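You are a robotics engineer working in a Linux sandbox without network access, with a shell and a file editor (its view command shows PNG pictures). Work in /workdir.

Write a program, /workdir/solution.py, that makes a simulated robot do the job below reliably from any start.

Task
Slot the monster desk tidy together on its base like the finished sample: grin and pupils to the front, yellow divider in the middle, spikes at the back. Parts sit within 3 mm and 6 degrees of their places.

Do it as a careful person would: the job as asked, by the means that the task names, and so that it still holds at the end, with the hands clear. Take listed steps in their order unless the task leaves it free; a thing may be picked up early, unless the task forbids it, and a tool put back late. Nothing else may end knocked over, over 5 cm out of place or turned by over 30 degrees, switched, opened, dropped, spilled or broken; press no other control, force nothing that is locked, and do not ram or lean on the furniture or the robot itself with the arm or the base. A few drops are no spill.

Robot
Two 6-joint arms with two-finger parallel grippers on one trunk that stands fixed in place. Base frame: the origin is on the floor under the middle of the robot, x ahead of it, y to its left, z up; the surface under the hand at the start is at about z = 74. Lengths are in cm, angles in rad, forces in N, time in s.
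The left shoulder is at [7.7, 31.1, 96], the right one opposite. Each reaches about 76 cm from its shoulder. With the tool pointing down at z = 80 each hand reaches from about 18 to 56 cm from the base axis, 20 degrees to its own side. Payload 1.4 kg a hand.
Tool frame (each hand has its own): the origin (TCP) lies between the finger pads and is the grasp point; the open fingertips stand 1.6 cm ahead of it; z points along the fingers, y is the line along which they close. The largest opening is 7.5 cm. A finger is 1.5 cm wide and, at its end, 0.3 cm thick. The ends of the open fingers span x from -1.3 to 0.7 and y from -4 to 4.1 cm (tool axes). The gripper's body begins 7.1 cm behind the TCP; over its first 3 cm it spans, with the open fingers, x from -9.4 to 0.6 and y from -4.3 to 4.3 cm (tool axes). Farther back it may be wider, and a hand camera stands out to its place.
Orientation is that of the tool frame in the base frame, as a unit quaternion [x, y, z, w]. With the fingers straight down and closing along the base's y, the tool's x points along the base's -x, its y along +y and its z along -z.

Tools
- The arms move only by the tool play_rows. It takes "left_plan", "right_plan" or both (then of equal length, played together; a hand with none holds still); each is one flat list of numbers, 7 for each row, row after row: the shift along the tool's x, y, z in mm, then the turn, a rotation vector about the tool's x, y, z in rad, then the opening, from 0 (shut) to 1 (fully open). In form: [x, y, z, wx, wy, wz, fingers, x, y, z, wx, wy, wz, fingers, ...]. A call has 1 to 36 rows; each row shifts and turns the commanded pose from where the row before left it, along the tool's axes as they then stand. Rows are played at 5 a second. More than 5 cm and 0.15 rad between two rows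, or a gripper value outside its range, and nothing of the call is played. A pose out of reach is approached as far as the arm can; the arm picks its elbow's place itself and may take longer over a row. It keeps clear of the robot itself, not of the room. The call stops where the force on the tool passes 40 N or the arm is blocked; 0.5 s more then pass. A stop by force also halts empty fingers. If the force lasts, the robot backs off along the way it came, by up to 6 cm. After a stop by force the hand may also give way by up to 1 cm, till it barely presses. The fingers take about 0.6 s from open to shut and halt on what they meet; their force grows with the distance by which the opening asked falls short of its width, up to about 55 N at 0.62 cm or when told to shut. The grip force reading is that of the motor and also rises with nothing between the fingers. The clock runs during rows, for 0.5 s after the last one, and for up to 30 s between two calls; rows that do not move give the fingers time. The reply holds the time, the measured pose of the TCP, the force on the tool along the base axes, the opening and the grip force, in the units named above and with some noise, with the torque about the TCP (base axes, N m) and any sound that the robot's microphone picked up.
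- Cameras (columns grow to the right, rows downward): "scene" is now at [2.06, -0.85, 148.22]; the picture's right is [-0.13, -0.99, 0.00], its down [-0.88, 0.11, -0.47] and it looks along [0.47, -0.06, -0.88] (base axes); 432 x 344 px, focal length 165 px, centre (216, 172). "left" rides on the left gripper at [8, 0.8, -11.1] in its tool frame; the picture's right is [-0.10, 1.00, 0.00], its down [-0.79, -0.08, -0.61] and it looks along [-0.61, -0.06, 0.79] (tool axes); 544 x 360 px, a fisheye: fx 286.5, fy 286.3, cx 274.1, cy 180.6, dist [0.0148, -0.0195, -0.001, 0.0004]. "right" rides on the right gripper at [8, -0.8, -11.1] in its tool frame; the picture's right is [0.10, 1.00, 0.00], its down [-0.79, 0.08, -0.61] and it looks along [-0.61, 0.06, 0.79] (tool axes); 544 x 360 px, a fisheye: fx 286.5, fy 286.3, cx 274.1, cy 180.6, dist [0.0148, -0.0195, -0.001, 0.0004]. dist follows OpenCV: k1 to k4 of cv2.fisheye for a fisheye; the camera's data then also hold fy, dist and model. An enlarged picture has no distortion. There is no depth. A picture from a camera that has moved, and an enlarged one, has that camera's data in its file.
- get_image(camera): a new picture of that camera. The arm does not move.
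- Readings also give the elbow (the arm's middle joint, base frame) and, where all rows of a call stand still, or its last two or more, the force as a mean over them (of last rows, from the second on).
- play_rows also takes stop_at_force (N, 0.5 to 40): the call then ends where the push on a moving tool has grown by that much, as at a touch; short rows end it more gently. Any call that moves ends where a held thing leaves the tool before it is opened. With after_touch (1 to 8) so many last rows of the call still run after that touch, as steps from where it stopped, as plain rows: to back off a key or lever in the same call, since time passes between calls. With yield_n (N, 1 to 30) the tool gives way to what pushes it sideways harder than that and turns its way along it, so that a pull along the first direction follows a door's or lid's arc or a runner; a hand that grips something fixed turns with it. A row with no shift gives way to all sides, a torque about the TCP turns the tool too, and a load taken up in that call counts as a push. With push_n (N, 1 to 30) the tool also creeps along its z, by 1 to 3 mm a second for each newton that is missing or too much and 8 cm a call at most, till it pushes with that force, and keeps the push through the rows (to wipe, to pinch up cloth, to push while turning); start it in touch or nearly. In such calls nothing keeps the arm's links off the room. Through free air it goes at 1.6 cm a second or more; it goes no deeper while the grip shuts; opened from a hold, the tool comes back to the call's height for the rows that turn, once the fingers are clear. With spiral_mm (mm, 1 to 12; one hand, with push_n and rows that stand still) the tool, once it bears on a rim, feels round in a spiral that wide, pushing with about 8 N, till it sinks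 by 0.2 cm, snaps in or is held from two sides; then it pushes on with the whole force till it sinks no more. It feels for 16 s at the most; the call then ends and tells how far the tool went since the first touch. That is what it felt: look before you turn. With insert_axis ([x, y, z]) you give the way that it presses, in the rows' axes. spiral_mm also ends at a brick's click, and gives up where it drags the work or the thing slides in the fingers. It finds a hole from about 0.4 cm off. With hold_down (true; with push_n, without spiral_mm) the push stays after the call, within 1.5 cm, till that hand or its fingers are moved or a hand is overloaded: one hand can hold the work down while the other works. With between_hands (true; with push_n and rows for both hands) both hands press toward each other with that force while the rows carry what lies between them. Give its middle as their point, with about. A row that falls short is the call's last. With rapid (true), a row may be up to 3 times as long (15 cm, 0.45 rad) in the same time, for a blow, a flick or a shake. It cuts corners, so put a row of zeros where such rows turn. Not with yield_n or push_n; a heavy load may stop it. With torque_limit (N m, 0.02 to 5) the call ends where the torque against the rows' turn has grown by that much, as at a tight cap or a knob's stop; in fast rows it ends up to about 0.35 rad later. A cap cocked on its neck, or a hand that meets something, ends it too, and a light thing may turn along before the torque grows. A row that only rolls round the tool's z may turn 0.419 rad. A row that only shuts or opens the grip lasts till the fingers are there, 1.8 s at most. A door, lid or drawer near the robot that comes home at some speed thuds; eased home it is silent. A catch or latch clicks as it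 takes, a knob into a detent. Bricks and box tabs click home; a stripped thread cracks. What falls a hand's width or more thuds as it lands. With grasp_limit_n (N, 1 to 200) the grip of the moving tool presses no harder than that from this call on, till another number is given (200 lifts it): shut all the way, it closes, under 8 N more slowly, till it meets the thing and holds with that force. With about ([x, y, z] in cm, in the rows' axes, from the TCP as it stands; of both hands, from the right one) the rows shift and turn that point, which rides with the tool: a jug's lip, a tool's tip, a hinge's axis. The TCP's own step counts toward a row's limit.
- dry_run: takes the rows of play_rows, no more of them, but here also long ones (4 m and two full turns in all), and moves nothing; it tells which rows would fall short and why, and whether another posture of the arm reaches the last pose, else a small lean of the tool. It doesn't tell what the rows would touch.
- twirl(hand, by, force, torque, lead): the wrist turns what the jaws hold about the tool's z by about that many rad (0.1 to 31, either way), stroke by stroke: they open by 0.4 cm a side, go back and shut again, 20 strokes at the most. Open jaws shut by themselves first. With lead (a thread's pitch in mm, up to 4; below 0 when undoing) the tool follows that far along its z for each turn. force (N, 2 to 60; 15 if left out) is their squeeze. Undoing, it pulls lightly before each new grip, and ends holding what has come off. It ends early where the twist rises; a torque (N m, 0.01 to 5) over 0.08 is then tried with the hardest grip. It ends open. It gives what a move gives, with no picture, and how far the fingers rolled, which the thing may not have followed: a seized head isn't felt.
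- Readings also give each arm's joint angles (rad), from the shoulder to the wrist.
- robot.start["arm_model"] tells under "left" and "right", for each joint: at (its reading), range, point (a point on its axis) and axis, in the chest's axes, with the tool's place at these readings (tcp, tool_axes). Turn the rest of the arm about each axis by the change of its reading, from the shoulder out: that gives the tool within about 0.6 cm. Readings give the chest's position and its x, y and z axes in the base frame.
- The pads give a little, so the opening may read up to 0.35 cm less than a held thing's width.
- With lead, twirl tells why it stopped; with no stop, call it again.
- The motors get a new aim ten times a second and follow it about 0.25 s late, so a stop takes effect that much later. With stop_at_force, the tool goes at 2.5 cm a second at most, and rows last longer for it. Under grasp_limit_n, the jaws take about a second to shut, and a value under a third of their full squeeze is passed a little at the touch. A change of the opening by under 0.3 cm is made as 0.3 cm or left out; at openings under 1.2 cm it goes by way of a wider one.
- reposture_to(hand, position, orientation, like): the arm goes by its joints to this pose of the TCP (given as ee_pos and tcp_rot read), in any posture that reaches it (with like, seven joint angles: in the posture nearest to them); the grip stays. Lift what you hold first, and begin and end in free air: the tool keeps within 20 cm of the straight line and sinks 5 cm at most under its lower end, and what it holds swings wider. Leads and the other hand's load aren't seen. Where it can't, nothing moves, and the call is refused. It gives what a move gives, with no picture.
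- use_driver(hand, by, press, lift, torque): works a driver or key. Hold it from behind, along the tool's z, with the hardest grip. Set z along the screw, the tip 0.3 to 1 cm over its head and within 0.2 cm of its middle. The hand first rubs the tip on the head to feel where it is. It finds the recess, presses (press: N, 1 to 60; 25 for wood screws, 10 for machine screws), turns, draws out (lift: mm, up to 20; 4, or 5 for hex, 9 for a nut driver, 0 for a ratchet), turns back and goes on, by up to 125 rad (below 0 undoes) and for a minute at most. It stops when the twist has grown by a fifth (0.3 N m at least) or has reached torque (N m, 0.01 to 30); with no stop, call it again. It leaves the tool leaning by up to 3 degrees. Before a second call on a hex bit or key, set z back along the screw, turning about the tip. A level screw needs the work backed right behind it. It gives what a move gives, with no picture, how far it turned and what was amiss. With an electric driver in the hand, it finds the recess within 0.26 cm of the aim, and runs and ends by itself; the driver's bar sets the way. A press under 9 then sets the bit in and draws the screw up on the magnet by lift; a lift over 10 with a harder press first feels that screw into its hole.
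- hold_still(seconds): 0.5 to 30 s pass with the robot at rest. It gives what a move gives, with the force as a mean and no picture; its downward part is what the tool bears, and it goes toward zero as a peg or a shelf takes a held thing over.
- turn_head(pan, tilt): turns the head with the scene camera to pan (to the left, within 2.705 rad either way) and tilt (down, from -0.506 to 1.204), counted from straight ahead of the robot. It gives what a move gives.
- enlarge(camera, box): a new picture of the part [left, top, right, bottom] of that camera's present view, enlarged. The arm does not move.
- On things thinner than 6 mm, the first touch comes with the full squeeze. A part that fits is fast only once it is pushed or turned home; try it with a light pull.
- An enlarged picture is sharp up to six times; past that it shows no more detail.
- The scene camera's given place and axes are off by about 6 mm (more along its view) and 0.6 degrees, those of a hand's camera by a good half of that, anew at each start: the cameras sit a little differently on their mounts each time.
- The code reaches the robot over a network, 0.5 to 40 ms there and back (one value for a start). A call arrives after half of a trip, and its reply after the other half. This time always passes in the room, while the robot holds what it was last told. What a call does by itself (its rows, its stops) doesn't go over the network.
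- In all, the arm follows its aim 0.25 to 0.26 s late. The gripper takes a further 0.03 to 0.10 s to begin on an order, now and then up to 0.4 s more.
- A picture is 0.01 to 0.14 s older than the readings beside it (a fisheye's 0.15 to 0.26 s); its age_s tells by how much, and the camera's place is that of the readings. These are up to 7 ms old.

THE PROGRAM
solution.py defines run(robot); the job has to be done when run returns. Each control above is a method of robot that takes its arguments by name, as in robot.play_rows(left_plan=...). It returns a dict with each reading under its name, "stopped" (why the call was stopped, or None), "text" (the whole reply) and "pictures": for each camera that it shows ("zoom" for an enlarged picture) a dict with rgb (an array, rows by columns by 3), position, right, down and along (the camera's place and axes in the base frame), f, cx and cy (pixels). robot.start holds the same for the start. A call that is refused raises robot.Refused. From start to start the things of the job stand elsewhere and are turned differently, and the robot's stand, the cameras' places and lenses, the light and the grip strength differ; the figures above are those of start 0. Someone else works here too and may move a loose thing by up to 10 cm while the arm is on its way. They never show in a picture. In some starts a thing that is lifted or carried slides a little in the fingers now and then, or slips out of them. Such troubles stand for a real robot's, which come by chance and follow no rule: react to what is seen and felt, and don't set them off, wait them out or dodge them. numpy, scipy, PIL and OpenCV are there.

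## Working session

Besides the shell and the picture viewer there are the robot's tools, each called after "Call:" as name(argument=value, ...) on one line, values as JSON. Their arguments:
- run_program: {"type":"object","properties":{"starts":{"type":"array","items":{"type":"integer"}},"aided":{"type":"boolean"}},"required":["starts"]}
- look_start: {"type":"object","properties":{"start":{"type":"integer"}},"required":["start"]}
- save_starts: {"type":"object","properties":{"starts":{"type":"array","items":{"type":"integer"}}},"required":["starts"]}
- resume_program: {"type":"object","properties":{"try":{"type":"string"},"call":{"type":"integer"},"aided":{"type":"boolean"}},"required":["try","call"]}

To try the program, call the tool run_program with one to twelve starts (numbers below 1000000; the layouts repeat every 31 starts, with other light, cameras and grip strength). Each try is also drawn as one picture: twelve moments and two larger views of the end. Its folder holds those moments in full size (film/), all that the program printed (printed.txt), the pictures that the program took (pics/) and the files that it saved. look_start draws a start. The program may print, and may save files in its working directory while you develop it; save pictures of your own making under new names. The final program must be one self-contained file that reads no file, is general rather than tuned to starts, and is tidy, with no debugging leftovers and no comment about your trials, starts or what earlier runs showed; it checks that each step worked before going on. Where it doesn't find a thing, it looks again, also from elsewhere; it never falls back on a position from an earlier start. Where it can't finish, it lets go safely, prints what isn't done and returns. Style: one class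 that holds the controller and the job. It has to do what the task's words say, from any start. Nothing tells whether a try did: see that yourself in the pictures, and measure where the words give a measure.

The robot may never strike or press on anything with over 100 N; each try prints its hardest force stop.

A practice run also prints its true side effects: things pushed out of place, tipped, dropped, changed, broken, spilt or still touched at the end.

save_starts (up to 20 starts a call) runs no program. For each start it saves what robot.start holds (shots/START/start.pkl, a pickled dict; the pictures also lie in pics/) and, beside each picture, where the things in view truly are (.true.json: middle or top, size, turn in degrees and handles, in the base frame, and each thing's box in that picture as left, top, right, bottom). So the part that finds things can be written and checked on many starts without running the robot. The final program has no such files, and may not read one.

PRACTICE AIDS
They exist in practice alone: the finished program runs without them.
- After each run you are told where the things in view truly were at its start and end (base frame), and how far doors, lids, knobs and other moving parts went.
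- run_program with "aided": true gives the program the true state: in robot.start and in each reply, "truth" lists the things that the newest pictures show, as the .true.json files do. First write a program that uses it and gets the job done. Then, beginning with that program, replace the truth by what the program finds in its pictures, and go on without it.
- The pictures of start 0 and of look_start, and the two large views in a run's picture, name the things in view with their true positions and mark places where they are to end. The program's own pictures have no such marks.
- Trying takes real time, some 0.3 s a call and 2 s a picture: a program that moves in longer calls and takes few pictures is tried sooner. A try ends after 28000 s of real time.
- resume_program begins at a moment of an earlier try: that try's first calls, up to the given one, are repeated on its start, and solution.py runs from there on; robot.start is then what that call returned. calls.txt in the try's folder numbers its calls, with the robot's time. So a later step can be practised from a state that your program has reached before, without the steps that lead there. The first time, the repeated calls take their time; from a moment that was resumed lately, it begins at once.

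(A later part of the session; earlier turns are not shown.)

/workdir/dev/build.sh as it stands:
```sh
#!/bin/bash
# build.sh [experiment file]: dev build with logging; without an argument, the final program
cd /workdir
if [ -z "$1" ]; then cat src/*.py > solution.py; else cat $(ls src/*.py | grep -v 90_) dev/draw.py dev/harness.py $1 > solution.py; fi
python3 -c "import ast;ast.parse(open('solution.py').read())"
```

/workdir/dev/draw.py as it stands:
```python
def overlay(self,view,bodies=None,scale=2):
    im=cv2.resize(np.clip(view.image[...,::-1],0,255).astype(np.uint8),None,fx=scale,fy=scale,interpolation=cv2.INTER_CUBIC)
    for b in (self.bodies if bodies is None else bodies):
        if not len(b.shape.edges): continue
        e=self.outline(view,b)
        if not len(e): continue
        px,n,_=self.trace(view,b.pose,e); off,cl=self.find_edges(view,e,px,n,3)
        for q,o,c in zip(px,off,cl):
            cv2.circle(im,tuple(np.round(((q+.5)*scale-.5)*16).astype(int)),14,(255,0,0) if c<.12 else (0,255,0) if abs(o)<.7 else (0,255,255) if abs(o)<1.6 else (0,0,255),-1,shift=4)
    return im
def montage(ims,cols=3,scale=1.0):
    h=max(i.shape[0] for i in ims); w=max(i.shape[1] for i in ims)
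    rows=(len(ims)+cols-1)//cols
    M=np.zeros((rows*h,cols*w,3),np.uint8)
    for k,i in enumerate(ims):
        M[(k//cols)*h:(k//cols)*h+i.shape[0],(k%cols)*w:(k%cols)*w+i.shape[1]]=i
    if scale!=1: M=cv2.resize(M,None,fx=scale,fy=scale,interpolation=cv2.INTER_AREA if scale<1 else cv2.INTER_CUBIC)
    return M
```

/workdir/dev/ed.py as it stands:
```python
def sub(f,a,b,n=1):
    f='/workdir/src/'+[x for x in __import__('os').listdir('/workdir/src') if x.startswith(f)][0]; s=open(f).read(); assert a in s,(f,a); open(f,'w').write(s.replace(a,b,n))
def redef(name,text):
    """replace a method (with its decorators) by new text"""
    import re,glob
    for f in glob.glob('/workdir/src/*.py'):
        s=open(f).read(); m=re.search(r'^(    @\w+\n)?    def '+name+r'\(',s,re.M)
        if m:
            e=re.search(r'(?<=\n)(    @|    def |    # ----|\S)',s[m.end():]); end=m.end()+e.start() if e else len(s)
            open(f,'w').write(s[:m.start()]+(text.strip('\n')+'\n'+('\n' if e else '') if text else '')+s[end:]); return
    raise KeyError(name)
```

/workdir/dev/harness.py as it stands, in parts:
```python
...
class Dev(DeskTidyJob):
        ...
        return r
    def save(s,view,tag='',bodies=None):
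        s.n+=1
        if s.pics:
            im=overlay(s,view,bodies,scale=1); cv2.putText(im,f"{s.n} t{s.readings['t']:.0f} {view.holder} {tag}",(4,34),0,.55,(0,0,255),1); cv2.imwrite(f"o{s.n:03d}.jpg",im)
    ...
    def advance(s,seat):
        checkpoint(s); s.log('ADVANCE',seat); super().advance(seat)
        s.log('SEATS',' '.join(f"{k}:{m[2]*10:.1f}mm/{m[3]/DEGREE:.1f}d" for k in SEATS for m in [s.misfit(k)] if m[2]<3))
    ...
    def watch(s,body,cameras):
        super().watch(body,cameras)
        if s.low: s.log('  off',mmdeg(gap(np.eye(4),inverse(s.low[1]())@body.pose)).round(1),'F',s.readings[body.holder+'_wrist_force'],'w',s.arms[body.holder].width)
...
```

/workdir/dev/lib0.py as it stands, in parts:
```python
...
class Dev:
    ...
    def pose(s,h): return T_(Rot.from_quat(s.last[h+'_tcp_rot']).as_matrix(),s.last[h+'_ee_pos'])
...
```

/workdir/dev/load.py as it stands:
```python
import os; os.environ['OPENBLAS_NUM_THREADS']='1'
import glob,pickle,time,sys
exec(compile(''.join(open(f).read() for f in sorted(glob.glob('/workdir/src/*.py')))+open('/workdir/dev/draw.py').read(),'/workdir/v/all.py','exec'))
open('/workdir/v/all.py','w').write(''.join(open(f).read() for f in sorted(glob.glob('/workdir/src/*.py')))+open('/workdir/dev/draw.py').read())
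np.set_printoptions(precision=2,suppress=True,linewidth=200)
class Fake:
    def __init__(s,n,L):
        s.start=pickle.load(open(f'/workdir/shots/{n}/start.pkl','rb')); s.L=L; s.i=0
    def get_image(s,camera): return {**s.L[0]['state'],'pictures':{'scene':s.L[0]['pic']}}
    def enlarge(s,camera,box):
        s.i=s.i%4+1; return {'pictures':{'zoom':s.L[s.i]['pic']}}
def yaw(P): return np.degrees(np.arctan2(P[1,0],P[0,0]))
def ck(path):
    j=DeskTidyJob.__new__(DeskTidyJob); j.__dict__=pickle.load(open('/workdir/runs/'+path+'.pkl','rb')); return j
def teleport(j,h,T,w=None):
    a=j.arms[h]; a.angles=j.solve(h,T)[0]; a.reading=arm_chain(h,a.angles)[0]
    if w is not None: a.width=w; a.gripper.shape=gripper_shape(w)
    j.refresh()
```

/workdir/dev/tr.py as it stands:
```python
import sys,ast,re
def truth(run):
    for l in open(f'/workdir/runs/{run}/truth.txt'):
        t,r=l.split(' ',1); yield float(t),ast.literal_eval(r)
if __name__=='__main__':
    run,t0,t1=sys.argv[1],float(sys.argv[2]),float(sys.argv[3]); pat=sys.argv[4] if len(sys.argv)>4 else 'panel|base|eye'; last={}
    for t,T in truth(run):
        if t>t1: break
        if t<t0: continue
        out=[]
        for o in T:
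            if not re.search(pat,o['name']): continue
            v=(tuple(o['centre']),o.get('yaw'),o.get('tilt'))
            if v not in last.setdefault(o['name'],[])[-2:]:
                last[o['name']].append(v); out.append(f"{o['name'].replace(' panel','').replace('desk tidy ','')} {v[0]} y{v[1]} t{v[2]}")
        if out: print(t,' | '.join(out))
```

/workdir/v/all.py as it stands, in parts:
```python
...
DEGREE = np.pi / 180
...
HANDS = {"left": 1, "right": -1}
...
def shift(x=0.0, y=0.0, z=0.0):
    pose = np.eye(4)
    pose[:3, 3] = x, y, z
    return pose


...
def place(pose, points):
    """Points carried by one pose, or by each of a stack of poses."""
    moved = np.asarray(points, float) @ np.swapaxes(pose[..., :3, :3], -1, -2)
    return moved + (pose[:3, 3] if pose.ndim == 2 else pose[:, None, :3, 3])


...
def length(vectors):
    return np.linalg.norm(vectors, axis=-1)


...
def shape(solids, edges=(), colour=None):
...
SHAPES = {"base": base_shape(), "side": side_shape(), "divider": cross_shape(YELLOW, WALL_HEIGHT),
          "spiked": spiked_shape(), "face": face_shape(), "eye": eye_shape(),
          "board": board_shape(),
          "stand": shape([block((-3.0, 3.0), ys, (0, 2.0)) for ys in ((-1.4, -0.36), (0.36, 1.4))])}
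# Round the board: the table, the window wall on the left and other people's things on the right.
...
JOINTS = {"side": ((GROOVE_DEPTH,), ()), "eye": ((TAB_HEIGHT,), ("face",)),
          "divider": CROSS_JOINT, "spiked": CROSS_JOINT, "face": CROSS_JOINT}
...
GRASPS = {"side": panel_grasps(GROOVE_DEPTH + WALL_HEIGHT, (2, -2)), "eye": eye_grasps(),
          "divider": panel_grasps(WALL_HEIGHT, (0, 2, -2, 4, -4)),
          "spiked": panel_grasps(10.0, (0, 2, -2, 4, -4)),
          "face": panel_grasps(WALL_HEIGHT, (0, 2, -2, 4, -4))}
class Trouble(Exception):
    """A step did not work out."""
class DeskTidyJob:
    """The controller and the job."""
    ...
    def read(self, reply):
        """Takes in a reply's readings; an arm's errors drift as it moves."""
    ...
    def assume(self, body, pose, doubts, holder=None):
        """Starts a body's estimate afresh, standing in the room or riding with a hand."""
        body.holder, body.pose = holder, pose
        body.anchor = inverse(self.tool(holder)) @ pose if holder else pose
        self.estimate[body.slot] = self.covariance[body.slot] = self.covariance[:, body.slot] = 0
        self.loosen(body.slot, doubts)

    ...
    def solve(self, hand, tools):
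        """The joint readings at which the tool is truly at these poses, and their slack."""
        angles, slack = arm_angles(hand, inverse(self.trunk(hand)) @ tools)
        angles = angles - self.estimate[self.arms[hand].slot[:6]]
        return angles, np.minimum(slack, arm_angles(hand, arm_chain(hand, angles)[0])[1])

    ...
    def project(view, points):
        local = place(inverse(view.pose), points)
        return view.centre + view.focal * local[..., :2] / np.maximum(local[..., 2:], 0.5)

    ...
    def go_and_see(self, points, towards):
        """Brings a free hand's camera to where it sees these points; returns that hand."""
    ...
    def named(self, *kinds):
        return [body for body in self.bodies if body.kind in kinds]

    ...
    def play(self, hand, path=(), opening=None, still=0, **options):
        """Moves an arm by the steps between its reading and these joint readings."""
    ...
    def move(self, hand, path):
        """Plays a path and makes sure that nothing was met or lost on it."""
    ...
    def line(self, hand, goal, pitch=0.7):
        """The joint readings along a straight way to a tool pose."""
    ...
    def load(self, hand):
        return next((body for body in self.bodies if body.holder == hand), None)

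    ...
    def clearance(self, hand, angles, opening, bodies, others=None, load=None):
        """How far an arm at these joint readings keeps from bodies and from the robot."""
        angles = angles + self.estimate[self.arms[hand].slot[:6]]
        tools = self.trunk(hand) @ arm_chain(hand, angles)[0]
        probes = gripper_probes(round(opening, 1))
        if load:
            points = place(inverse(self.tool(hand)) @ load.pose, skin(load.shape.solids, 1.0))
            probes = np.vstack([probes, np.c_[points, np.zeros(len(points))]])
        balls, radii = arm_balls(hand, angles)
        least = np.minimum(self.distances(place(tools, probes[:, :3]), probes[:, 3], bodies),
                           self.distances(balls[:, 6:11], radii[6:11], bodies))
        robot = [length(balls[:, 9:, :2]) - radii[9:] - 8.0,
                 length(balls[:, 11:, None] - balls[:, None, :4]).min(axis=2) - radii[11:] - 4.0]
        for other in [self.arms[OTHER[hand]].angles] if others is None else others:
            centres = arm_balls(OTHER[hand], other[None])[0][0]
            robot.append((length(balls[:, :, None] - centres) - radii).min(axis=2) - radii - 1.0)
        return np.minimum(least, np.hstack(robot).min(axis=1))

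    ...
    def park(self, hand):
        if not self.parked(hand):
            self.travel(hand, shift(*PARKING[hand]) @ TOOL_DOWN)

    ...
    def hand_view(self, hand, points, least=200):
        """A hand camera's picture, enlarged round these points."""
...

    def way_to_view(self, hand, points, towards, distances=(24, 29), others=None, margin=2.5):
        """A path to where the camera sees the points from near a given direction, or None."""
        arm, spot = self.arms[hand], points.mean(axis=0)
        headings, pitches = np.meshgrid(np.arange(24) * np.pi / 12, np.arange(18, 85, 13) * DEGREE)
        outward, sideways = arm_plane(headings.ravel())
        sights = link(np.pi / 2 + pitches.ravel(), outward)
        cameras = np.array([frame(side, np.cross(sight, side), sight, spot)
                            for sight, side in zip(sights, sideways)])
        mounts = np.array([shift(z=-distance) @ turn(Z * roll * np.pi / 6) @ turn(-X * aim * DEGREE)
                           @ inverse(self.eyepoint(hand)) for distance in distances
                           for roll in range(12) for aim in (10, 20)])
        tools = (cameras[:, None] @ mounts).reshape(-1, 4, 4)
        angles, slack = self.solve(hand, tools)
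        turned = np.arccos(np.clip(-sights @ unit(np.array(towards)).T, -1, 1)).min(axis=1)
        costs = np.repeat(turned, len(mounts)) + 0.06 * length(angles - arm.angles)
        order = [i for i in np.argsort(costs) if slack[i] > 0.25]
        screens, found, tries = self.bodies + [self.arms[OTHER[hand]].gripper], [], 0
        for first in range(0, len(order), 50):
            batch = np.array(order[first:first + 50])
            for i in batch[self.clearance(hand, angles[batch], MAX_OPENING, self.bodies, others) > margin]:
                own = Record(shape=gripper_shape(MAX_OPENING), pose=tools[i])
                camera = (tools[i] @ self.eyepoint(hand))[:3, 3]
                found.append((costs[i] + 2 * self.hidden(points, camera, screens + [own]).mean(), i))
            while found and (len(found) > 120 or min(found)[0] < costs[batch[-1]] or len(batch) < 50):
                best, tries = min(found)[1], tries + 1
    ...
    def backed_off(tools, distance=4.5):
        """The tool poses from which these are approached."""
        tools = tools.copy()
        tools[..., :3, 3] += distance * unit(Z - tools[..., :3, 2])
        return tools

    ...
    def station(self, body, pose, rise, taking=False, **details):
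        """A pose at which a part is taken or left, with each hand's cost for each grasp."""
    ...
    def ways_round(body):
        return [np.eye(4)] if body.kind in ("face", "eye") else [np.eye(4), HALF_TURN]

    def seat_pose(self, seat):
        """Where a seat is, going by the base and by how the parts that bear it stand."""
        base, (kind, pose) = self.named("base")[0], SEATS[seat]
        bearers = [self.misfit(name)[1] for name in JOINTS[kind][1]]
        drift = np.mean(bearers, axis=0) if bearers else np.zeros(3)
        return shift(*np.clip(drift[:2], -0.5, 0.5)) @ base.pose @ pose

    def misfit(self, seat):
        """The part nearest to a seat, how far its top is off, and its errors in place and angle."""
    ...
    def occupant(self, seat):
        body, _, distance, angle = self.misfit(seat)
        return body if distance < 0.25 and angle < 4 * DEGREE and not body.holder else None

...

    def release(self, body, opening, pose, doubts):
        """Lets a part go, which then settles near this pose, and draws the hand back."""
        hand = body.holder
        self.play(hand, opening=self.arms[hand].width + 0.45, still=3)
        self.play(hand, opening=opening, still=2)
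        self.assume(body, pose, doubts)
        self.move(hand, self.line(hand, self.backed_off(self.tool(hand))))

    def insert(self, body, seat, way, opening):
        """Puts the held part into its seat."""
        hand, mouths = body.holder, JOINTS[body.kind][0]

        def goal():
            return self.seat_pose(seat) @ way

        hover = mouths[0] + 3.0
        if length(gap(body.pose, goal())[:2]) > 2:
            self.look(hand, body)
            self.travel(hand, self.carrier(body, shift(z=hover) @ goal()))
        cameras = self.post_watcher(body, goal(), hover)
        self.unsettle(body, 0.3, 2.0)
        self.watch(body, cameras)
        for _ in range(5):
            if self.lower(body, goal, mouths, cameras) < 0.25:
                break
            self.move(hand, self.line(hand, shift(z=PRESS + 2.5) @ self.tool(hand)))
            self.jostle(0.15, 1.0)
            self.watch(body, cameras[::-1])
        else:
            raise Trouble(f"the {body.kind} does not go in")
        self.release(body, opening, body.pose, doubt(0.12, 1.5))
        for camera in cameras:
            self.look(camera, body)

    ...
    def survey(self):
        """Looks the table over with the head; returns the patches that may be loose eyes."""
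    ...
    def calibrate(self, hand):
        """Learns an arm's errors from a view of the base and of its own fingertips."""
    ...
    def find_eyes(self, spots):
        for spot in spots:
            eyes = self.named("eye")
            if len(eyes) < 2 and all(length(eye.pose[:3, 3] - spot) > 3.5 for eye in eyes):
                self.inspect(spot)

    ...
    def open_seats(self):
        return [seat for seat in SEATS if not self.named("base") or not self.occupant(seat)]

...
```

```bash
cd /workdir; cat > dev/t19.py <<'E'
exec(open('/workdir/dev/load.py').read())
j=ck('018_start15/ck192'); b=j.named('divider')[0]; G=GRASPS['divider']; print(b.pose[:3,3],yaw(b.pose))
st=j.station(b,b.pose,3.0,True)
ends=[j.station(b,j.seat_pose('divider')@w,10.5) for w in j.ways_round(b)]
def d(i): g=G[i]; return f"tilt {np.degrees(np.arctan2(g.pose[0,2],-g.pose[2,2])):.0f} lean {g.lean/DEGREE:.0f} x {g.pose[0,3]:.1f} way {g.pose[1,1]:.0f}"
for s in (0,1):
    print(s,np.isfinite(st.costs[s]).sum(),[np.isfinite(e.costs[s]).sum() for e in ends],[(np.isfinite(e.costs[s])&np.isfinite(st.costs[s])).sum() for e in ends])
ok=np.flatnonzero(np.isfinite(st.costs[0]))
hand='left'
rows=[]
for i in ok:
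    tool=st.tools[i]; g=G[i]
    ang=j.solve(hand,np.array([j.backed_off(tool,k) for k in (0,1.5,3,4.5)]))[0]
    oth=[o for o in j.bodies if o is not b]
    cl=j.clearance(hand,ang,g.opening,oth,[]).min(); own=j.clearance(hand,ang,g.opening,[b],[]).min()
    sl=[j.solve(hand,np.array([shift(z=z)@e.tools[i] for z in (0,8.5,10.5)]))[1] for e in ends]
    rows.append((abs(g.lean),d(i),round(float(j.solve(hand,tool)[1]),2),round(cl,2),round(own,2),max(sl,key=lambda v:v.min())))
for r in sorted(rows,key=lambda r:-r[-1].min()+r[0])[:30]: print(*r[1:])
E
python3 dev/t19.py
```

```text
[65.86  9.04 74.78] 89.6842934806047
0 47 [np.int64(52), np.int64(52)] [np.int64(0), np.int64(5)]
1 0 [np.int64(261), np.int64(261)] [np.int64(0), np.int64(0)]
tilt -70 lean -24 x 4.2 way -1 0.12 -2.4 0.83 [0.41 0.31 0.26]
tilt -70 lean -24 x 2.2 way -1 0.16 -1.73 0.83 [0.38 0.27 0.22]
tilt -70 lean -24 x 0.2 way -1 0.19 -2.7 0.83 [0.32 0.21 0.16]
tilt -70 lean -24 x -1.8 way -1 0.2 -1.4 0.83 [0.25 0.14 0.1 ]
tilt -70 lean -24 x -3.8 way -1 0.2 -2.96 0.73 [0.17 0.07 0.02]
tilt -60 lean -24 x 4.2 way -1 0.21 -0.45 0.75 [ 0.23  0.06 -0.  ]
tilt -60 lean -24 x 2.2 way -1 0.22 -1.41 0.75 [ 0.17  0.01 -0.05]
tilt -40 lean -24 x 4.1 way 1 0.09 -2.2 0.68 [ 0.01 -0.04 -0.09]
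tilt -60 lean -24 x 0.2 way -1 0.23 -0.46 0.75 [ 0.11 -0.05 -0.11]
tilt -40 lean -24 x 2.1 way 1 0.09 -1.72 0.68 [-0.03 -0.09 -0.14]
tilt -60 lean -24 x -1.8 way -1 0.22 -1.56 0.75 [ 0.03 -0.12 -0.18]
tilt -40 lean -24 x 0.1 way 1 0.09 -2.5 0.68 [-0.07 -0.15 -0.21]
tilt -50 lean -24 x 4.2 way -1 0.26 -0.74 0.69 [ 0.02 -0.18 -0.25]
tilt -60 lean -24 x -3.8 way -1 0.21 -0.14 0.75 [-0.05 -0.2  -0.26]
tilt -40 lean -24 x -1.9 way 1 0.08 -1.39 0.68 [-0.11 -0.22 -0.28]
tilt -30 lean -24 x 4.1 way 1 0.16 -0.36 0.64 [-0.04 -0.22 -0.29]
tilt -50 lean -24 x 2.2 way -1 0.25 -0.59 0.69 [-0.04 -0.24 -0.31]
tilt -40 lean -24 x -3.9 way 1 0.06 -2.8 0.44 [-0.16 -0.3  -0.35]
tilt -30 lean -24 x 2.1 way 1 0.16 -1.2 0.64 [-0.11 -0.29 -0.35]
tilt -50 lean -24 x 0.2 way -1 0.24 -0.58 0.69 [-0.12 -0.32 -0.38]
tilt -30 lean -24 x 0.1 way 1 0.14 -0.29 0.64 [-0.18 -0.36 -0.42]
tilt -50 lean -24 x -1.8 way -1 0.22 -0.59 0.69 [-0.2  -0.39 -0.46]
tilt -40 lean -24 x 4.1 way -1 0.26 -1.2 0.65 [-0.19 -0.41 -0.49]
tilt -20 lean -24 x 4.1 way 1 0.2 -0.3 0.63 [-0.22 -0.43 -0.49]
tilt -30 lean -24 x -1.9 way 1 0.12 -1.5 0.64 [-0.27 -0.44 -0.5 ]
tilt -50 lean -24 x -3.8 way -1 0.19 -0.6 0.69 [-0.29 -0.48 -0.54]
tilt -40 lean -24 x 2.1 way -1 0.24 -1.2 0.65 [-0.27 -0.49 -0.56]
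tilt -20 lean -24 x 2.1 way 1 0.18 -0.25 0.63 [-0.3  -0.5  -0.57]
tilt -30 lean -24 x -3.9 way 1 0.09 0.07 0.64 [-0.35 -0.53 -0.59]
tilt -40 lean -24 x 0.1 way -1 0.21 -1.46 0.65 [-0.35 -0.57 -0.64]
```

```bash
cd /workdir
cat > dev/x8.py <<'E'
RESUME='/workdir/runs/018_start4/ck124.pkl'
def experiment(j):
    out=[]
    for st in j.named('stand')[:2]:
        pts=place(st.pose,st.shape.box.corners)
        for tw in [(-1,0,.6),(0,1,.6),(-.3,-.3,1)]:
            h=j.go_and_see(pts,[tw]); v=j.hand_view(h,pts,110); out.append((v.image,v.pose,v.focal,v.centre,st.pose)); j.save(v)
    pickle.dump(out,open('stands.pkl','wb'))
E
dev/build.sh dev/x8.py
```

```text
(no output)
```

Call:
resume_program(try="018_start4", call=124, aided=true)

```text
start 4: the program ran to its end; ended at 217 s after 14 calls; force stops 0; side effects: none; picture: runs/022_start4/film.png
truly, at the start (base frame, cm): side panel middle [44.5, 29.5, 79.2], turned -90.0 degrees; side panel middle [44.5, 44.0, 79.2], turned -90.0 degrees; spiked panel middle [57.0, 45.0, 80.9], turned -90.0 degrees; divider panel middle [60.5, 29.5, 78.9], turned -90.0 degrees; face panel middle [46.0, -5.5, 79.5], turned -90.0 degrees; wooden eye middle [38.6, -34.9, 75.5], turned 82.0 degrees; wooden eye middle [50.9, -5.1, 76.4], turned -131.0 degrees; red jumper middle [53.3, -54.9, 76.7], its own corners (two of the hem, then the upper outer ends) [[54.2, -45.6, 74.5], [58.6, -66.1, 74.2], [52.2, -57.0, 74.1], [51.1, -55.7, 74.1]], the middle of its top edge [60.5, -57.3, 74.2], 15% lying open; finished desk tidy middle [58.3, -20.5, 81.6], turned -90.0 degrees
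truly, at the end (base frame, cm): side panel middle [50.5, 7.0, 79.9], turned -180.0 degrees; side panel middle [50.5, 17.0, 79.9], turned 180.0 degrees; spiked panel middle [57.0, 45.0, 80.9], turned -90.0 degrees; divider panel middle [60.5, 29.5, 78.9], turned -90.0 degrees; face panel middle [46.0, -5.5, 79.5], turned -90.0 degrees; wooden eye middle [38.6, -34.9, 75.5], turned 82.0 degrees; wooden eye middle [50.9, -5.1, 76.4], turned -131.0 degrees; desk tidy base middle [50.5, 12.0, 75.6], turned -90.0 degrees; desk tidy project board middle [49.5, 12.0, 75.4], turned -90.0 degrees; finished desk tidy middle [58.3, -20.5, 81.6], turned -90.0 degrees
```

```bash
cd /workdir; cat dev/draw.py; cat > dev/t20.py <<'E'
exec(open('/workdir/dev/load.py').read())
D=pickle.load(open('/workdir/runs/022_start4/stands.pkl','rb')); ims=[]
for im,P,f,c,S in D:
    v=Record(pose=P,focal=f,centre=c); o=np.clip(im,0,255).astype(np.uint8)[...,::-1].copy()
    for pc in SHAPES['stand'].solids:
        for p in DeskTidyJob.project(v,place(S,pc.corners)): cv2.circle(o,tuple(np.round(p).astype(int)),2,(0,0,255),-1)
    ims.append(cv2.resize(o,(440,440)))
cv2.imwrite('/workdir/v/m.png',np.vstack([np.hstack(ims[:3]),np.hstack(ims[3:])]))
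E
python3 dev/t20.py
```

```text
def overlay(self,view,bodies=None,scale=2):
    im=cv2.resize(np.clip(view.image[...,::-1],0,255).astype(np.uint8),None,fx=scale,fy=scale,interpolation=cv2.INTER_CUBIC)
    for b in (self.bodies if bodies is None else bodies):
        if not len(b.shape.edges): continue
        e=self.outline(view,b)
        if not len(e): continue
        px,n,_=self.trace(view,b.pose,e); off,cl=self.find_edges(view,e,px,n,3)
        for q,o,c in zip(px,off,cl):
            cv2.circle(im,tuple(np.round(((q+.5)*scale-.5)*16).astype(int)),14,(255,0,0) if c<.12 else (0,255,0) if abs(o)<.7 else (0,255,255) if abs(o)<1.6 else (0,0,255),-1,shift=4)
    return im
def montage(ims,cols=3,scale=1.0):
    h=max(i.shape[0] for i in ims); w=max(i.shape[1] for i in ims)
    rows=(len(ims)+cols-1)//cols
    M=np.zeros((rows*h,cols*w,3),np.uint8)
    for k,i in enumerate(ims):
        M[(k//cols)*h:(k//cols)*h+i.shape[0],(k%cols)*w:(k%cols)*w+i.shape[1]]=i
    if scale!=1: M=cv2.resize(M,None,fx=scale,fy=scale,interpolation=cv2.INTER_AREA if scale<1 else cv2.INTER_CUBIC)
    return M
```

View /workdir/v/m.png

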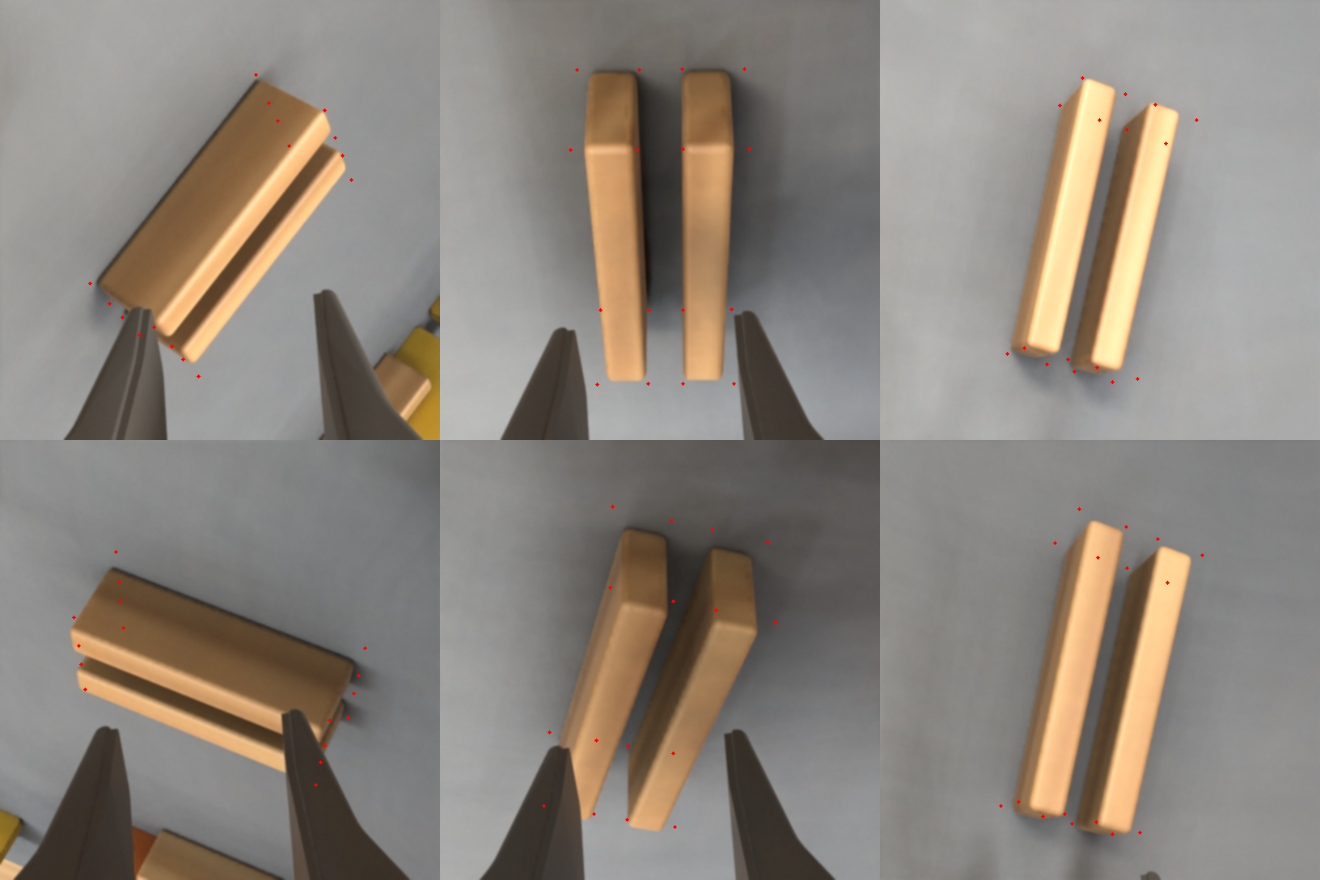

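```bash
cd /workdir; cat > /tmp/e.py <<'E'
import sys; sys.path.insert(0,'/workdir/dev')
from ed import *
sub('10','((-1.4, -0.36), (0.36, 1.4))','((-1.2, -0.36), (0.36, 1.2))')
sub('50','.min(axis=2) - radii - 1.0)','.min(axis=2) - radii - 3.0)')
sub('50','distances=(24, 29), others','distances=(24, 29, 37, 46), others')
sub('50','''+ 0.06 * length(angles - arm.angles)
''','''+ 0.06 * length(angles - arm.angles)
        costs += np.tile(0.015 * length(mounts[:, :3, 3]), len(cameras))
''')
sub('70','''        self.watch(body, cameras)
        for _ in range(5):
''','''        self.watch(body, cameras)
        for _ in range(5):
            if not all(self.occupant(bearer) for bearer in JOINTS[body.kind][1]):
                raise Trouble(f"what should bear the {body.kind} is out of place")
''')
redef('release','''
    def release(self, body, opening, pose, doubts):
        """Lets a part go, which then settles near this pose, and draws the hand back."""
        hand = body.holder
        self.play(hand, opening=self.arms[hand].width + 0.45, still=3)
        self.play(hand, opening=opening + 1.5 * (body.kind == "side"), still=2)
        self.assume(body, pose, doubts)
        self.move(hand, self.line(hand, self.backed_off(self.tool(hand))))
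''')
E
python3 /tmp/e.py
python3 - <<'E'
s=open('/workdir/dev/harness.py').read()
s=s.replace("    def save(s,view","""    def play(s,hand,path=(),opening=None,still=0,**o):
        a=s.arms[hand]; q0=a.angles.copy(); r=super().play(hand,path,opening,still,**o)
        with open('raw.pkl','ab') as f: pickle.dump((s.robot.n,hand,q0,np.reshape(path,(-1,6)),a.angles.copy(),s.readings[hand+'_joint angles'],s.readings[hand+'_wrist_force'],bool(s.low)),f)
        return r
    def save(s,view""",1)
open('/workdir/dev/harness.py','w').write(s)
E
cat > dev/x5.py <<'E'
def experiment(j):
    if not RESUME:
        spots=j.survey()
        for h in HANDS: j.calibrate(h)
        j.find_eyes(spots[:3])
    done=[]
    for _ in range(14):
        todo=[s for s in j.open_seats() if s not in done]
        if not todo: break
        j.advance(todo[0])
        if j.misfit(todo[0])[2]<.6 and 'side' not in todo[0]: done+=[todo[0]]
    for h in HANDS: j.park(h)
E
dev/build.sh dev/x5.py
```

```text
(no output)
```

Call:
run_program(starts=[33,36,37,40,41,42,44,47,48,49,50,51], aided=true)

```text
start 33: the program ran to its end; ended at 514 s after 352 calls; force stops 0; side effects: none; picture: runs/023_start33/film.png
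truly, at the start (base frame, cm): side panel middle [39.5, 14.5, 79.2], turned -90.0 degrees; side panel middle [39.5, 29.0, 79.2], turned -90.0 degrees; spiked panel middle [52.0, 30.0, 80.9], turned -90.0 degrees; divider panel middle [55.5, 14.5, 78.9], turned -90.0 degrees; face panel middle [41.0, -20.5, 79.5], turned -90.0 degrees; wooden eye middle [49.9, -15.7, 76.4], turned 85.0 degrees; wooden eye middle [33.6, -13.4, 76.4], turned 159.0 degrees; finished desk tidy middle [53.3, -35.5, 81.6], turned -90.0 degrees; red jumper middle [48.3, -69.9, 76.7], its own corners (two of the hem, then the upper outer ends) [[49.2, -60.6, 74.5], [53.5, -81.1, 74.2], [47.2, -72.0, 74.1], [46.0, -70.7, 74.1]], the middle of its top edge [55.5, -72.4, 74.2], 15% lying open
truly, at the end (base frame, cm): side panel middle [45.6, -8.0, 79.9], turned 0.0 degrees; side panel middle [45.5, 2.0, 79.9], turned 180.0 degrees; spiked panel middle [49.5, -3.0, 82.3], turned -90.0 degrees; divider panel middle [45.5, -3.0, 80.3], turned -90.0 degrees; face panel middle [41.6, -3.0, 80.9], turned -90.0 degrees; wooden eye middle [49.9, -15.7, 76.4], turned 85.0 degrees; wooden eye middle [33.5, -13.1, 76.4], turned 161.0 degrees; desk tidy base middle [45.5, -3.0, 75.6], turned -90.0 degrees; desk tidy project board middle [44.5, -3.0, 75.4], turned -90.0 degrees; finished desk tidy middle [53.3, -35.5, 81.6], turned -90.0 degrees
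EXC path)
    ~~~~~~~~~^^^^^^^^^^^^
  File "solution.py", line 1017, in move
    raise Trouble(f"the {load.kind} slipped out of the {hand} hand")
<run_path>.Trouble: the eye slipped out of the right hand

start 36: the program ran to its end; ended at 581 s after 436 calls; force stops 0; side effects: none; picture: runs/023_start36/film.png
truly, at the start (base frame, cm): side panel middle [39.5, 9.5, 79.2], turned -90.0 degrees; side panel middle [39.5, 24.0, 79.2], turned -90.0 degrees; spiked panel middle [52.0, 25.0, 80.9], turned -90.0 degrees; divider panel middle [55.5, 9.5, 78.9], turned -90.0 degrees; face panel middle [41.0, -25.5, 79.5], turned -90.0 degrees; wooden eye middle [29.1, -43.8, 76.4], turned 18.0 degrees; wooden eye middle [31.0, -26.3, 76.4], turned 121.0 degrees; desk tidy base middle [45.5, -8.0, 75.6], turned -90.0 degrees; desk tidy project board middle [44.5, -8.0, 75.4], turned -90.0 degrees; finished desk tidy middle [53.3, -40.5, 81.6], turned -90.0 degrees
truly, at the end (base frame, cm): side panel middle [45.5, -13.0, 79.9], turned 179.0 degrees; side panel middle [45.5, -3.0, 79.9], turned -1.0 degrees; spiked panel middle [49.5, -8.0, 82.3], turned -90.0 degrees; divider panel middle [45.5, -8.0, 80.3], turned -90.0 degrees; face panel middle [41.5, -7.9, 80.9], turned -90.0 degrees; wooden eye middle [41.5, -10.5, 85.8], turned -90.0 degrees; wooden eye middle [41.5, -5.3, 85.8], turned -90.0 degrees; finished desk tidy middle [53.3, -40.5, 81.6], turned -90.0 degrees

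start 37: the program ran to its end; ended at 705 s after 522 calls; force stops 0; side effects: none; picture: runs/023_start37/film.png
truly, at the start (base frame, cm): side panel middle [44.5, 19.5, 79.2], turned -90.0 degrees; side panel middle [44.5, 34.0, 79.2], turned -90.0 degrees; spiked panel middle [57.0, 35.0, 80.9], turned -90.0 degrees; divider panel middle [60.5, 19.5, 78.9], turned -90.0 degrees; face panel middle [46.0, -15.5, 79.5], turned -90.0 degrees; wooden eye middle [36.8, -17.5, 76.4], turned -74.0 degrees; wooden eye middle [40.3, -36.9, 76.4], turned -153.0 degrees; desk tidy base middle [50.5, 2.0, 75.6], turned -90.0 degrees; desk tidy project board middle [49.5, 2.0, 75.4], turned -90.0 degrees; finished desk tidy middle [58.3, -30.5, 81.6], turned -90.0 degrees
truly, at the end (base frame, cm): side panel middle [50.9, -3.4, 79.9], turned 0.0 degrees; side panel middle [50.9, 6.6, 79.9], turned -180.0 degrees; spiked panel middle [54.9, 1.6, 82.3], turned 90.0 degrees; divider panel middle [50.9, 1.6, 80.3], turned -90.0 degrees; face panel middle [46.9, 1.5, 80.9], turned -90.0 degrees; wooden eye middle [46.8, 4.1, 85.8], turned -89.0 degrees; wooden eye middle [46.9, -1.1, 85.8], turned -89.0 degrees; red jumper middle [53.3, -64.9, 76.7], its own corners (two of the hem, then the upper outer ends) [[54.2, -55.6, 74.5], [58.6, -76.1, 74.2], [52.3, -67.0, 74.1], [51.1, -65.7, 74.1]], the middle of its top edge [60.5, -67.3, 74.2], 15% lying open

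start 40: the program ran to its end; ended at 621 s after 439 calls; force stops 0; side effects: none; picture: runs/023_start40/film.png
truly, at the start (base frame, cm): side panel middle [39.5, 14.5, 79.2], turned -90.0 degrees; side panel middle [39.5, 29.0, 79.2], turned -90.0 degrees; spiked panel middle [52.0, 30.0, 80.9], turned -90.0 degrees; divider panel middle [55.5, 14.5, 78.9], turned -90.0 degrees; face panel middle [41.0, -20.5, 79.5], turned -90.0 degrees; wooden eye middle [33.7, -34.3, 76.4], turned 91.0 degrees; wooden eye middle [39.8, -41.6, 76.4], turned 87.0 degrees; desk tidy base middle [45.5, -3.0, 75.6], turned -90.0 degrees; desk tidy project board middle [44.5, -3.0, 75.4], turned -90.0 degrees; finished desk tidy middle [53.3, -35.5, 81.6], turned -90.0 degrees
truly, at the end (base frame, cm): side panel middle [45.7, -8.2, 79.9], turned 0.0 degrees; side panel middle [45.7, 1.8, 79.9], turned 180.0 degrees; spiked panel middle [49.7, -3.1, 82.3], turned -90.0 degrees; divider panel middle [45.7, -3.1, 80.3], turned -90.0 degrees; face panel middle [41.7, -3.2, 80.9], turned -90.0 degrees; wooden eye middle [41.7, -5.8, 85.8], turned -90.0 degrees; wooden eye middle [41.7, -0.6, 85.8], turned -90.0 degrees; finished desk tidy middle [53.3, -35.5, 81.6], turned -90.0 degrees; red jumper middle [48.3, -69.9, 76.7], its own corners (two of the hem, then the upper outer ends) [[49.2, -60.6, 74.5], [53.6, -81.1, 74.2], [47.3, -72.0, 74.1], [46.1, -70.7, 74.1]], the middle of its top edge [55.5, -72.3, 74.2], 15% lying open

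start 41: the program ran to its end; ended at 239 s after 134 calls; force stops 0; side effects: dt divider is still touched; picture: runs/023_start41/film.png
truly, at the start (base frame, cm): side panel middle [44.5, 14.5, 79.2], turned -90.0 degrees; side panel middle [44.5, 29.0, 79.2], turned -90.0 degrees; spiked panel middle [57.0, 30.0, 80.9], turned -90.0 degrees; divider panel middle [60.5, 14.5, 78.9], turned -90.0 degrees; face panel middle [46.0, -20.5, 79.5], turned -90.0 degrees; wooden eye middle [61.2, -9.5, 76.4], turned 130.0 degrees; wooden eye middle [48.6, -43.8, 76.4], turned 110.0 degrees; desk tidy base middle [50.5, -3.0, 75.6], turned -90.0 degrees; desk tidy project board middle [49.5, -3.0, 75.4], turned -90.0 degrees; finished desk tidy middle [58.3, -35.5, 81.6], turned -90.0 degrees
truly, at the end (base frame, cm): side panel middle [51.3, -7.6, 79.9], turned 180.0 degrees; side panel middle [51.3, 2.4, 79.9], turned 180.0 degrees; spiked panel middle [57.0, 30.0, 80.9], turned -90.0 degrees; divider panel middle [51.3, -3.1, 90.1], turned -91.0 degrees; face panel middle [46.0, -20.5, 79.5], turned -90.0 degrees; wooden eye middle [61.2, -9.5, 76.4], turned 130.0 degrees; wooden eye middle [48.6, -43.8, 76.4], turned 110.0 degrees; desk tidy base middle [51.2, -2.6, 75.6], turned -90.0 degrees; desk tidy project board middle [49.5, -3.0, 75.4], turned -90.0 degrees; finished desk tidy middle [58.3, -35.5, 81.6], turned -90.0 degrees
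EXC ^^^^^^^^^^^^^^^^^^^^^^^^^^^^^^^^^^^^^^^^^^
  File "solution.py", line 1030, in line
    raise Trouble(f"the {hand} hand cannot reach its goal")
<run_path>.Trouble: the left hand cannot reach its goal

start 42: the program ran to its end; ended at 555 s after 415 calls; force stops 0; side effects: none; picture: runs/023_start42/film.png
truly, at the start (base frame, cm): side panel middle [39.5, 9.5, 79.2], turned -90.0 degrees; side panel middle [39.5, 24.0, 79.2], turned -90.0 degrees; spiked panel middle [52.0, 25.0, 80.9], turned -90.0 degrees; divider panel middle [55.5, 9.5, 78.9], turned -90.0 degrees; face panel middle [41.0, -25.5, 79.5], turned -90.0 degrees; wooden eye middle [31.2, -25.7, 76.4], turned 164.0 degrees; wooden eye middle [33.5, -20.7, 76.4], turned -140.0 degrees; desk tidy base middle [45.5, -8.0, 75.6], turned -90.0 degrees; desk tidy project board middle [44.5, -8.0, 75.4], turned -90.0 degrees; finished desk tidy middle [53.3, -40.5, 81.6], turned -90.0 degrees
truly, at the end (base frame, cm): side panel middle [45.6, -13.1, 79.9], turned 180.0 degrees; side panel middle [45.6, -3.1, 79.9], turned 0.0 degrees; spiked panel middle [49.6, -8.2, 82.3], turned -90.0 degrees; divider panel middle [45.6, -8.2, 80.3], turned -90.0 degrees; face panel middle [41.6, -8.1, 80.9], turned -90.0 degrees; wooden eye middle [41.6, -5.5, 85.8], turned -90.0 degrees; wooden eye middle [41.6, -10.7, 85.8], turned -90.0 degrees; finished desk tidy middle [53.3, -40.5, 81.6], turned -90.0 degrees

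start 44: the program ran to its end; ended at 301 s after 219 calls; force stops 0; side effects: none; picture: runs/023_start44/film.png
truly, at the start (base frame, cm): side panel middle [44.5, 29.5, 79.2], turned -90.0 degrees; side panel middle [44.5, 44.0, 79.2], turned -90.0 degrees; spiked panel middle [57.0, 45.0, 80.9], turned -90.0 degrees; divider panel middle [60.5, 29.5, 78.9], turned -90.0 degrees; face panel middle [46.0, -5.5, 79.5], turned -90.0 degrees; wooden eye middle [43.1, -24.1, 76.4], turned 71.0 degrees; wooden eye middle [37.1, -24.3, 76.4], turned 41.0 degrees; red jumper middle [53.3, -54.9, 76.7], its own corners (two of the hem, then the upper outer ends) [[54.2, -45.6, 74.5], [58.6, -66.1, 74.2], [52.2, -57.0, 74.1], [51.1, -55.7, 74.1]], the middle of its top edge [60.5, -57.3, 74.2], 15% lying open; finished desk tidy middle [58.3, -20.5, 81.6], turned -90.0 degrees
truly, at the end (base frame, cm): side panel middle [50.6, 7.0, 79.9], turned 180.0 degrees; side panel middle [50.6, 17.0, 79.9], turned -180.0 degrees; spiked panel middle [66.3, 44.7, 75.1], turned -97.0 degrees; divider panel middle [50.6, 12.0, 80.3], turned 90.0 degrees; face panel middle [46.0, -5.5, 79.5], turned -90.0 degrees; wooden eye middle [43.1, -24.1, 76.4], turned 71.0 degrees; wooden eye middle [37.1, -24.3, 76.4], turned 41.0 degrees; desk tidy base middle [50.5, 12.0, 75.6], turned -90.0 degrees; desk tidy project board middle [49.5, 12.0, 75.4], turned -90.0 degrees; red jumper middle [53.3, -54.9, 76.7], its own corners (two of the hem, then the upper outer ends) [[54.2, -45.6, 74.5], [58.6, -66.1, 74.2], [52.2, -57.0, 74.1], [51.1, -55.7, 74.1]], the middle of its top edge [60.5, -57.3, 74.2], 15% lying open
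EXC th)
    ~~~~~~~~~^^^^^^^^^^^^
  File "solution.py", line 1017, in move
    raise Trouble(f"the {load.kind} slipped out of the {hand} hand")
<run_path>.Trouble: the spiked slipped out of the left hand

start 47: the program ran to its end; ended at 284 s after 177 calls; force stops 0; side effects: none; picture: runs/023_start47/film.png
truly, at the start (base frame, cm): side panel middle [44.5, 9.5, 79.2], turned -90.0 degrees; side panel middle [44.5, 24.0, 79.2], turned -90.0 degrees; spiked panel middle [57.0, 25.0, 80.9], turned -90.0 degrees; divider panel middle [60.5, 9.5, 78.9], turned -90.0 degrees; face panel middle [46.0, -25.5, 79.5], turned -90.0 degrees; wooden eye middle [39.7, -15.2, 76.4], turned 98.0 degrees; wooden eye middle [41.1, -51.0, 75.5], turned 114.0 degrees; desk tidy base middle [50.5, -8.0, 75.6], turned -90.0 degrees; desk tidy project board middle [49.5, -8.0, 75.4], turned -90.0 degrees; finished desk tidy middle [58.3, -40.5, 81.6], turned -90.0 degrees
truly, at the end (base frame, cm): side panel middle [50.7, -13.1, 79.9], turned 180.0 degrees; side panel middle [50.7, -3.1, 79.9], turned 0.0 degrees; spiked panel middle [57.0, 25.0, 80.9], turned -90.0 degrees; divider panel middle [50.6, -8.1, 80.3], turned -90.0 degrees; face panel middle [46.0, -25.5, 79.5], turned -90.0 degrees; wooden eye middle [39.7, -15.2, 76.4], turned 98.0 degrees; wooden eye middle [41.1, -51.0, 75.5], turned 114.0 degrees; desk tidy base middle [50.6, -8.1, 75.6], turned -90.0 degrees; desk tidy project board middle [49.5, -8.0, 75.4], turned -90.0 degrees; finished desk tidy middle [58.3, -40.5, 81.6], turned -90.0 degrees
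EXC                 ~~~~~~~~~~~~~~~^^^^^^
  File "solution.py", line 1537, in advance
    raise Trouble(f"no {kind} can be brought to its place")
<run_path>.Trouble: no spiked can be brought to its place

start 48: the program ran to its end; ended at 748 s after 540 calls; force stops 0; side effects: none; picture: runs/023_start48/film.png
truly, at the start (base frame, cm): side panel middle [44.5, 24.5, 79.2], turned -90.0 degrees; side panel middle [44.5, 39.0, 79.2], turned -90.0 degrees; spiked panel middle [57.0, 40.0, 80.9], turned -90.0 degrees; divider panel middle [60.5, 24.5, 78.9], turned -90.0 degrees; face panel middle [46.0, -10.5, 79.5], turned -90.0 degrees; wooden eye middle [57.7, -6.8, 76.4], turned -107.0 degrees; wooden eye middle [45.4, -36.4, 74.8], turned 39.0 degrees; desk tidy base middle [50.5, 7.0, 75.6], turned -90.0 degrees; desk tidy project board middle [49.5, 7.0, 75.4], turned -90.0 degrees; finished desk tidy middle [58.3, -25.5, 81.6], turned -90.0 degrees
truly, at the end (base frame, cm): side panel middle [50.6, 2.0, 79.9], turned 0.0 degrees; side panel middle [50.7, 12.0, 79.9], turned 180.0 degrees; spiked panel middle [54.6, 7.0, 82.3], turned 90.0 degrees; divider panel middle [50.6, 7.0, 80.3], turned -90.0 degrees; face panel middle [46.6, 7.0, 80.9], turned -90.0 degrees; wooden eye middle [46.6, 9.6, 85.8], turned -93.0 degrees; wooden eye middle [46.7, 4.4, 85.8], turned -90.0 degrees; red jumper middle [53.3, -59.9, 76.7], its own corners (two of the hem, then the upper outer ends) [[54.2, -50.6, 74.5], [58.5, -71.1, 74.2], [52.2, -62.0, 74.1], [51.0, -60.7, 74.1]], the middle of its top edge [60.5, -62.4, 74.2], 15% lying open

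start 49: the program ran to its end; ended at 653 s after 466 calls; force stops 0; side effects: none; picture: runs/023_start49/film.png
truly, at the start (base frame, cm): side panel middle [39.5, 14.5, 79.2], turned -90.0 degrees; side panel middle [39.5, 29.0, 79.2], turned -90.0 degrees; spiked panel middle [52.0, 30.0, 80.9], turned -90.0 degrees; divider panel middle [55.5, 14.5, 78.9], turned -90.0 degrees; face panel middle [41.0, -20.5, 79.5], turned -90.0 degrees; wooden eye middle [25.6, -44.8, 74.8], turned 120.0 degrees; wooden eye middle [33.3, -13.3, 76.4], turned -123.0 degrees; desk tidy project board middle [44.5, -3.0, 75.4], turned -90.0 degrees; desk tidy base middle [45.5, -3.0, 75.6], turned -90.0 degrees; finished desk tidy middle [53.3, -35.5, 81.6], turned -90.0 degrees; red jumper middle [48.3, -69.9, 76.7], its own corners (two of the hem, then the upper outer ends) [[49.2, -60.6, 74.5], [53.6, -81.1, 74.2], [47.3, -72.0, 74.1], [46.1, -70.7, 74.1]], the middle of its top edge [55.5, -72.3, 74.2], 15% lying open
truly, at the end (base frame, cm): side panel middle [45.7, -8.0, 79.9], turned 0.0 degrees; side panel middle [45.7, 2.1, 79.9], turned 180.0 degrees; spiked panel middle [49.7, -3.0, 82.3], turned 90.0 degrees; divider panel middle [45.7, -3.0, 80.3], turned -90.0 degrees; face panel middle [41.7, -2.9, 80.9], turned -90.0 degrees; wooden eye middle [41.7, -5.5, 85.8], turned -90.0 degrees; wooden eye middle [41.7, -0.3, 85.8], turned -90.0 degrees; finished desk tidy middle [53.3, -35.5, 81.6], turned -90.0 degrees; red jumper middle [48.3, -69.9, 76.7], its own corners (two of the hem, then the upper outer ends) [[49.2, -60.6, 74.5], [53.6, -81.1, 74.2], [47.3, -72.0, 74.1], [46.1, -70.7, 74.1]], the middle of its top edge [55.5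, -72.3, 74.2], 15% lying open

start 50: the program ran to its end; ended at 587 s after 397 calls; force stops 0; side effects: none; picture: runs/023_start50/film.png
truly, at the start (base frame, cm): side panel middle [39.5, 19.5, 79.2], turned -90.0 degrees; side panel middle [39.5, 34.0, 79.2], turned -90.0 degrees; spiked panel middle [52.0, 35.0, 80.9], turned -90.0 degrees; divider panel middle [55.5, 19.5, 78.9], turned -90.0 degrees; face panel middle [41.0, -15.5, 79.5], turned -90.0 degrees; wooden eye middle [34.3, -24.2, 76.4], turned -80.0 degrees; wooden eye middle [29.3, -20.8, 76.4], turned 14.0 degrees; desk tidy base middle [45.5, 2.0, 75.6], turned -90.0 degrees; desk tidy project board middle [44.5, 2.0, 75.4], turned -90.0 degrees; finished desk tidy middle [53.3, -30.5, 81.6], turned -90.0 degrees
truly, at the end (base frame, cm): side panel middle [45.7, -3.1, 80.0], turned 0.0 degrees; side panel middle [45.7, 6.9, 80.0], turned 0.0 degrees; spiked panel middle [49.7, 1.9, 82.3], turned 90.0 degrees; divider panel middle [45.7, 1.9, 80.3], turned -90.0 degrees; face panel middle [41.7, 1.9, 80.9], turned -90.0 degrees; wooden eye middle [41.7, 4.5, 85.8], turned -90.0 degrees; wooden eye middle [41.7, -0.7, 85.8], turned -90.0 degrees; red jumper middle [48.3, -64.9, 76.7], its own corners (two of the hem, then the upper outer ends) [[49.2, -55.6, 74.5], [53.5, -76.1, 74.2], [47.2, -67.0, 74.1], [46.0, -65.7, 74.1]], the middle of its top edge [55.5, -67.4, 74.2], 15% lying open; finished desk tidy middle [53.3, -30.5, 81.6], turned -90.0 degrees

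start 51: the program ran to its end; ended at 402 s after 288 calls; force stops 0; side effects: none; picture: runs/023_start51/film.png
truly, at the start (base frame, cm): side panel middle [44.5, 14.5, 79.2], turned -90.0 degrees; side panel middle [44.5, 29.0, 79.2], turned -90.0 degrees; spiked panel middle [57.0, 30.0, 80.9], turned -90.0 degrees; divider panel middle [60.5, 14.5, 78.9], turned -90.0 degrees; face panel middle [46.0, -20.5, 79.5], turned -90.0 degrees; wooden eye middle [36.6, -24.5, 76.4], turned 50.0 degrees; wooden eye middle [57.1, -23.2, 76.4], turned -16.0 degrees; finished desk tidy middle [58.3, -35.5, 81.6], turned -90.0 degrees; red jumper middle [53.3, -69.9, 76.7], its own corners (two of the hem, then the upper outer ends) [[54.2, -60.6, 74.5], [58.5, -81.1, 74.2], [52.2, -72.0, 74.1], [51.0, -70.7, 74.1]], the middle of its top edge [60.5, -72.4, 74.2], 15% lying open
truly, at the end (base frame, cm): side panel middle [51.0, -7.9, 79.9], turned 180.0 degrees; side panel middle [50.9, 2.0, 80.0], turned 180.0 degrees; spiked panel middle [54.9, -2.9, 82.3], turned 90.0 degrees; divider panel middle [50.9, -2.9, 80.3], turned -90.0 degrees; face panel middle [46.0, -20.5, 79.5], turned -90.0 degrees; wooden eye middle [36.6, -24.5, 76.4], turned 50.0 degrees; wooden eye middle [57.1, -23.2, 76.4], turned -17.0 degrees; desk tidy base middle [50.9, -2.9, 75.6], turned -90.0 degrees; desk tidy project board middle [49.5, -3.0, 75.4], turned -90.0 degrees; finished desk tidy middle [58.3, -35.5, 81.6], turned -90.0 degrees
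EXC ~~~~~~~~~~~^^^^^^^^^^^^^^^^^^^^^^^^^^^^^^^^^^^^^^^^^
  File "solution.py", line 1131, in travel
    raise Trouble(f"the {hand} hand has no free way")
<run_path>.Trouble: the left hand has no free way
```

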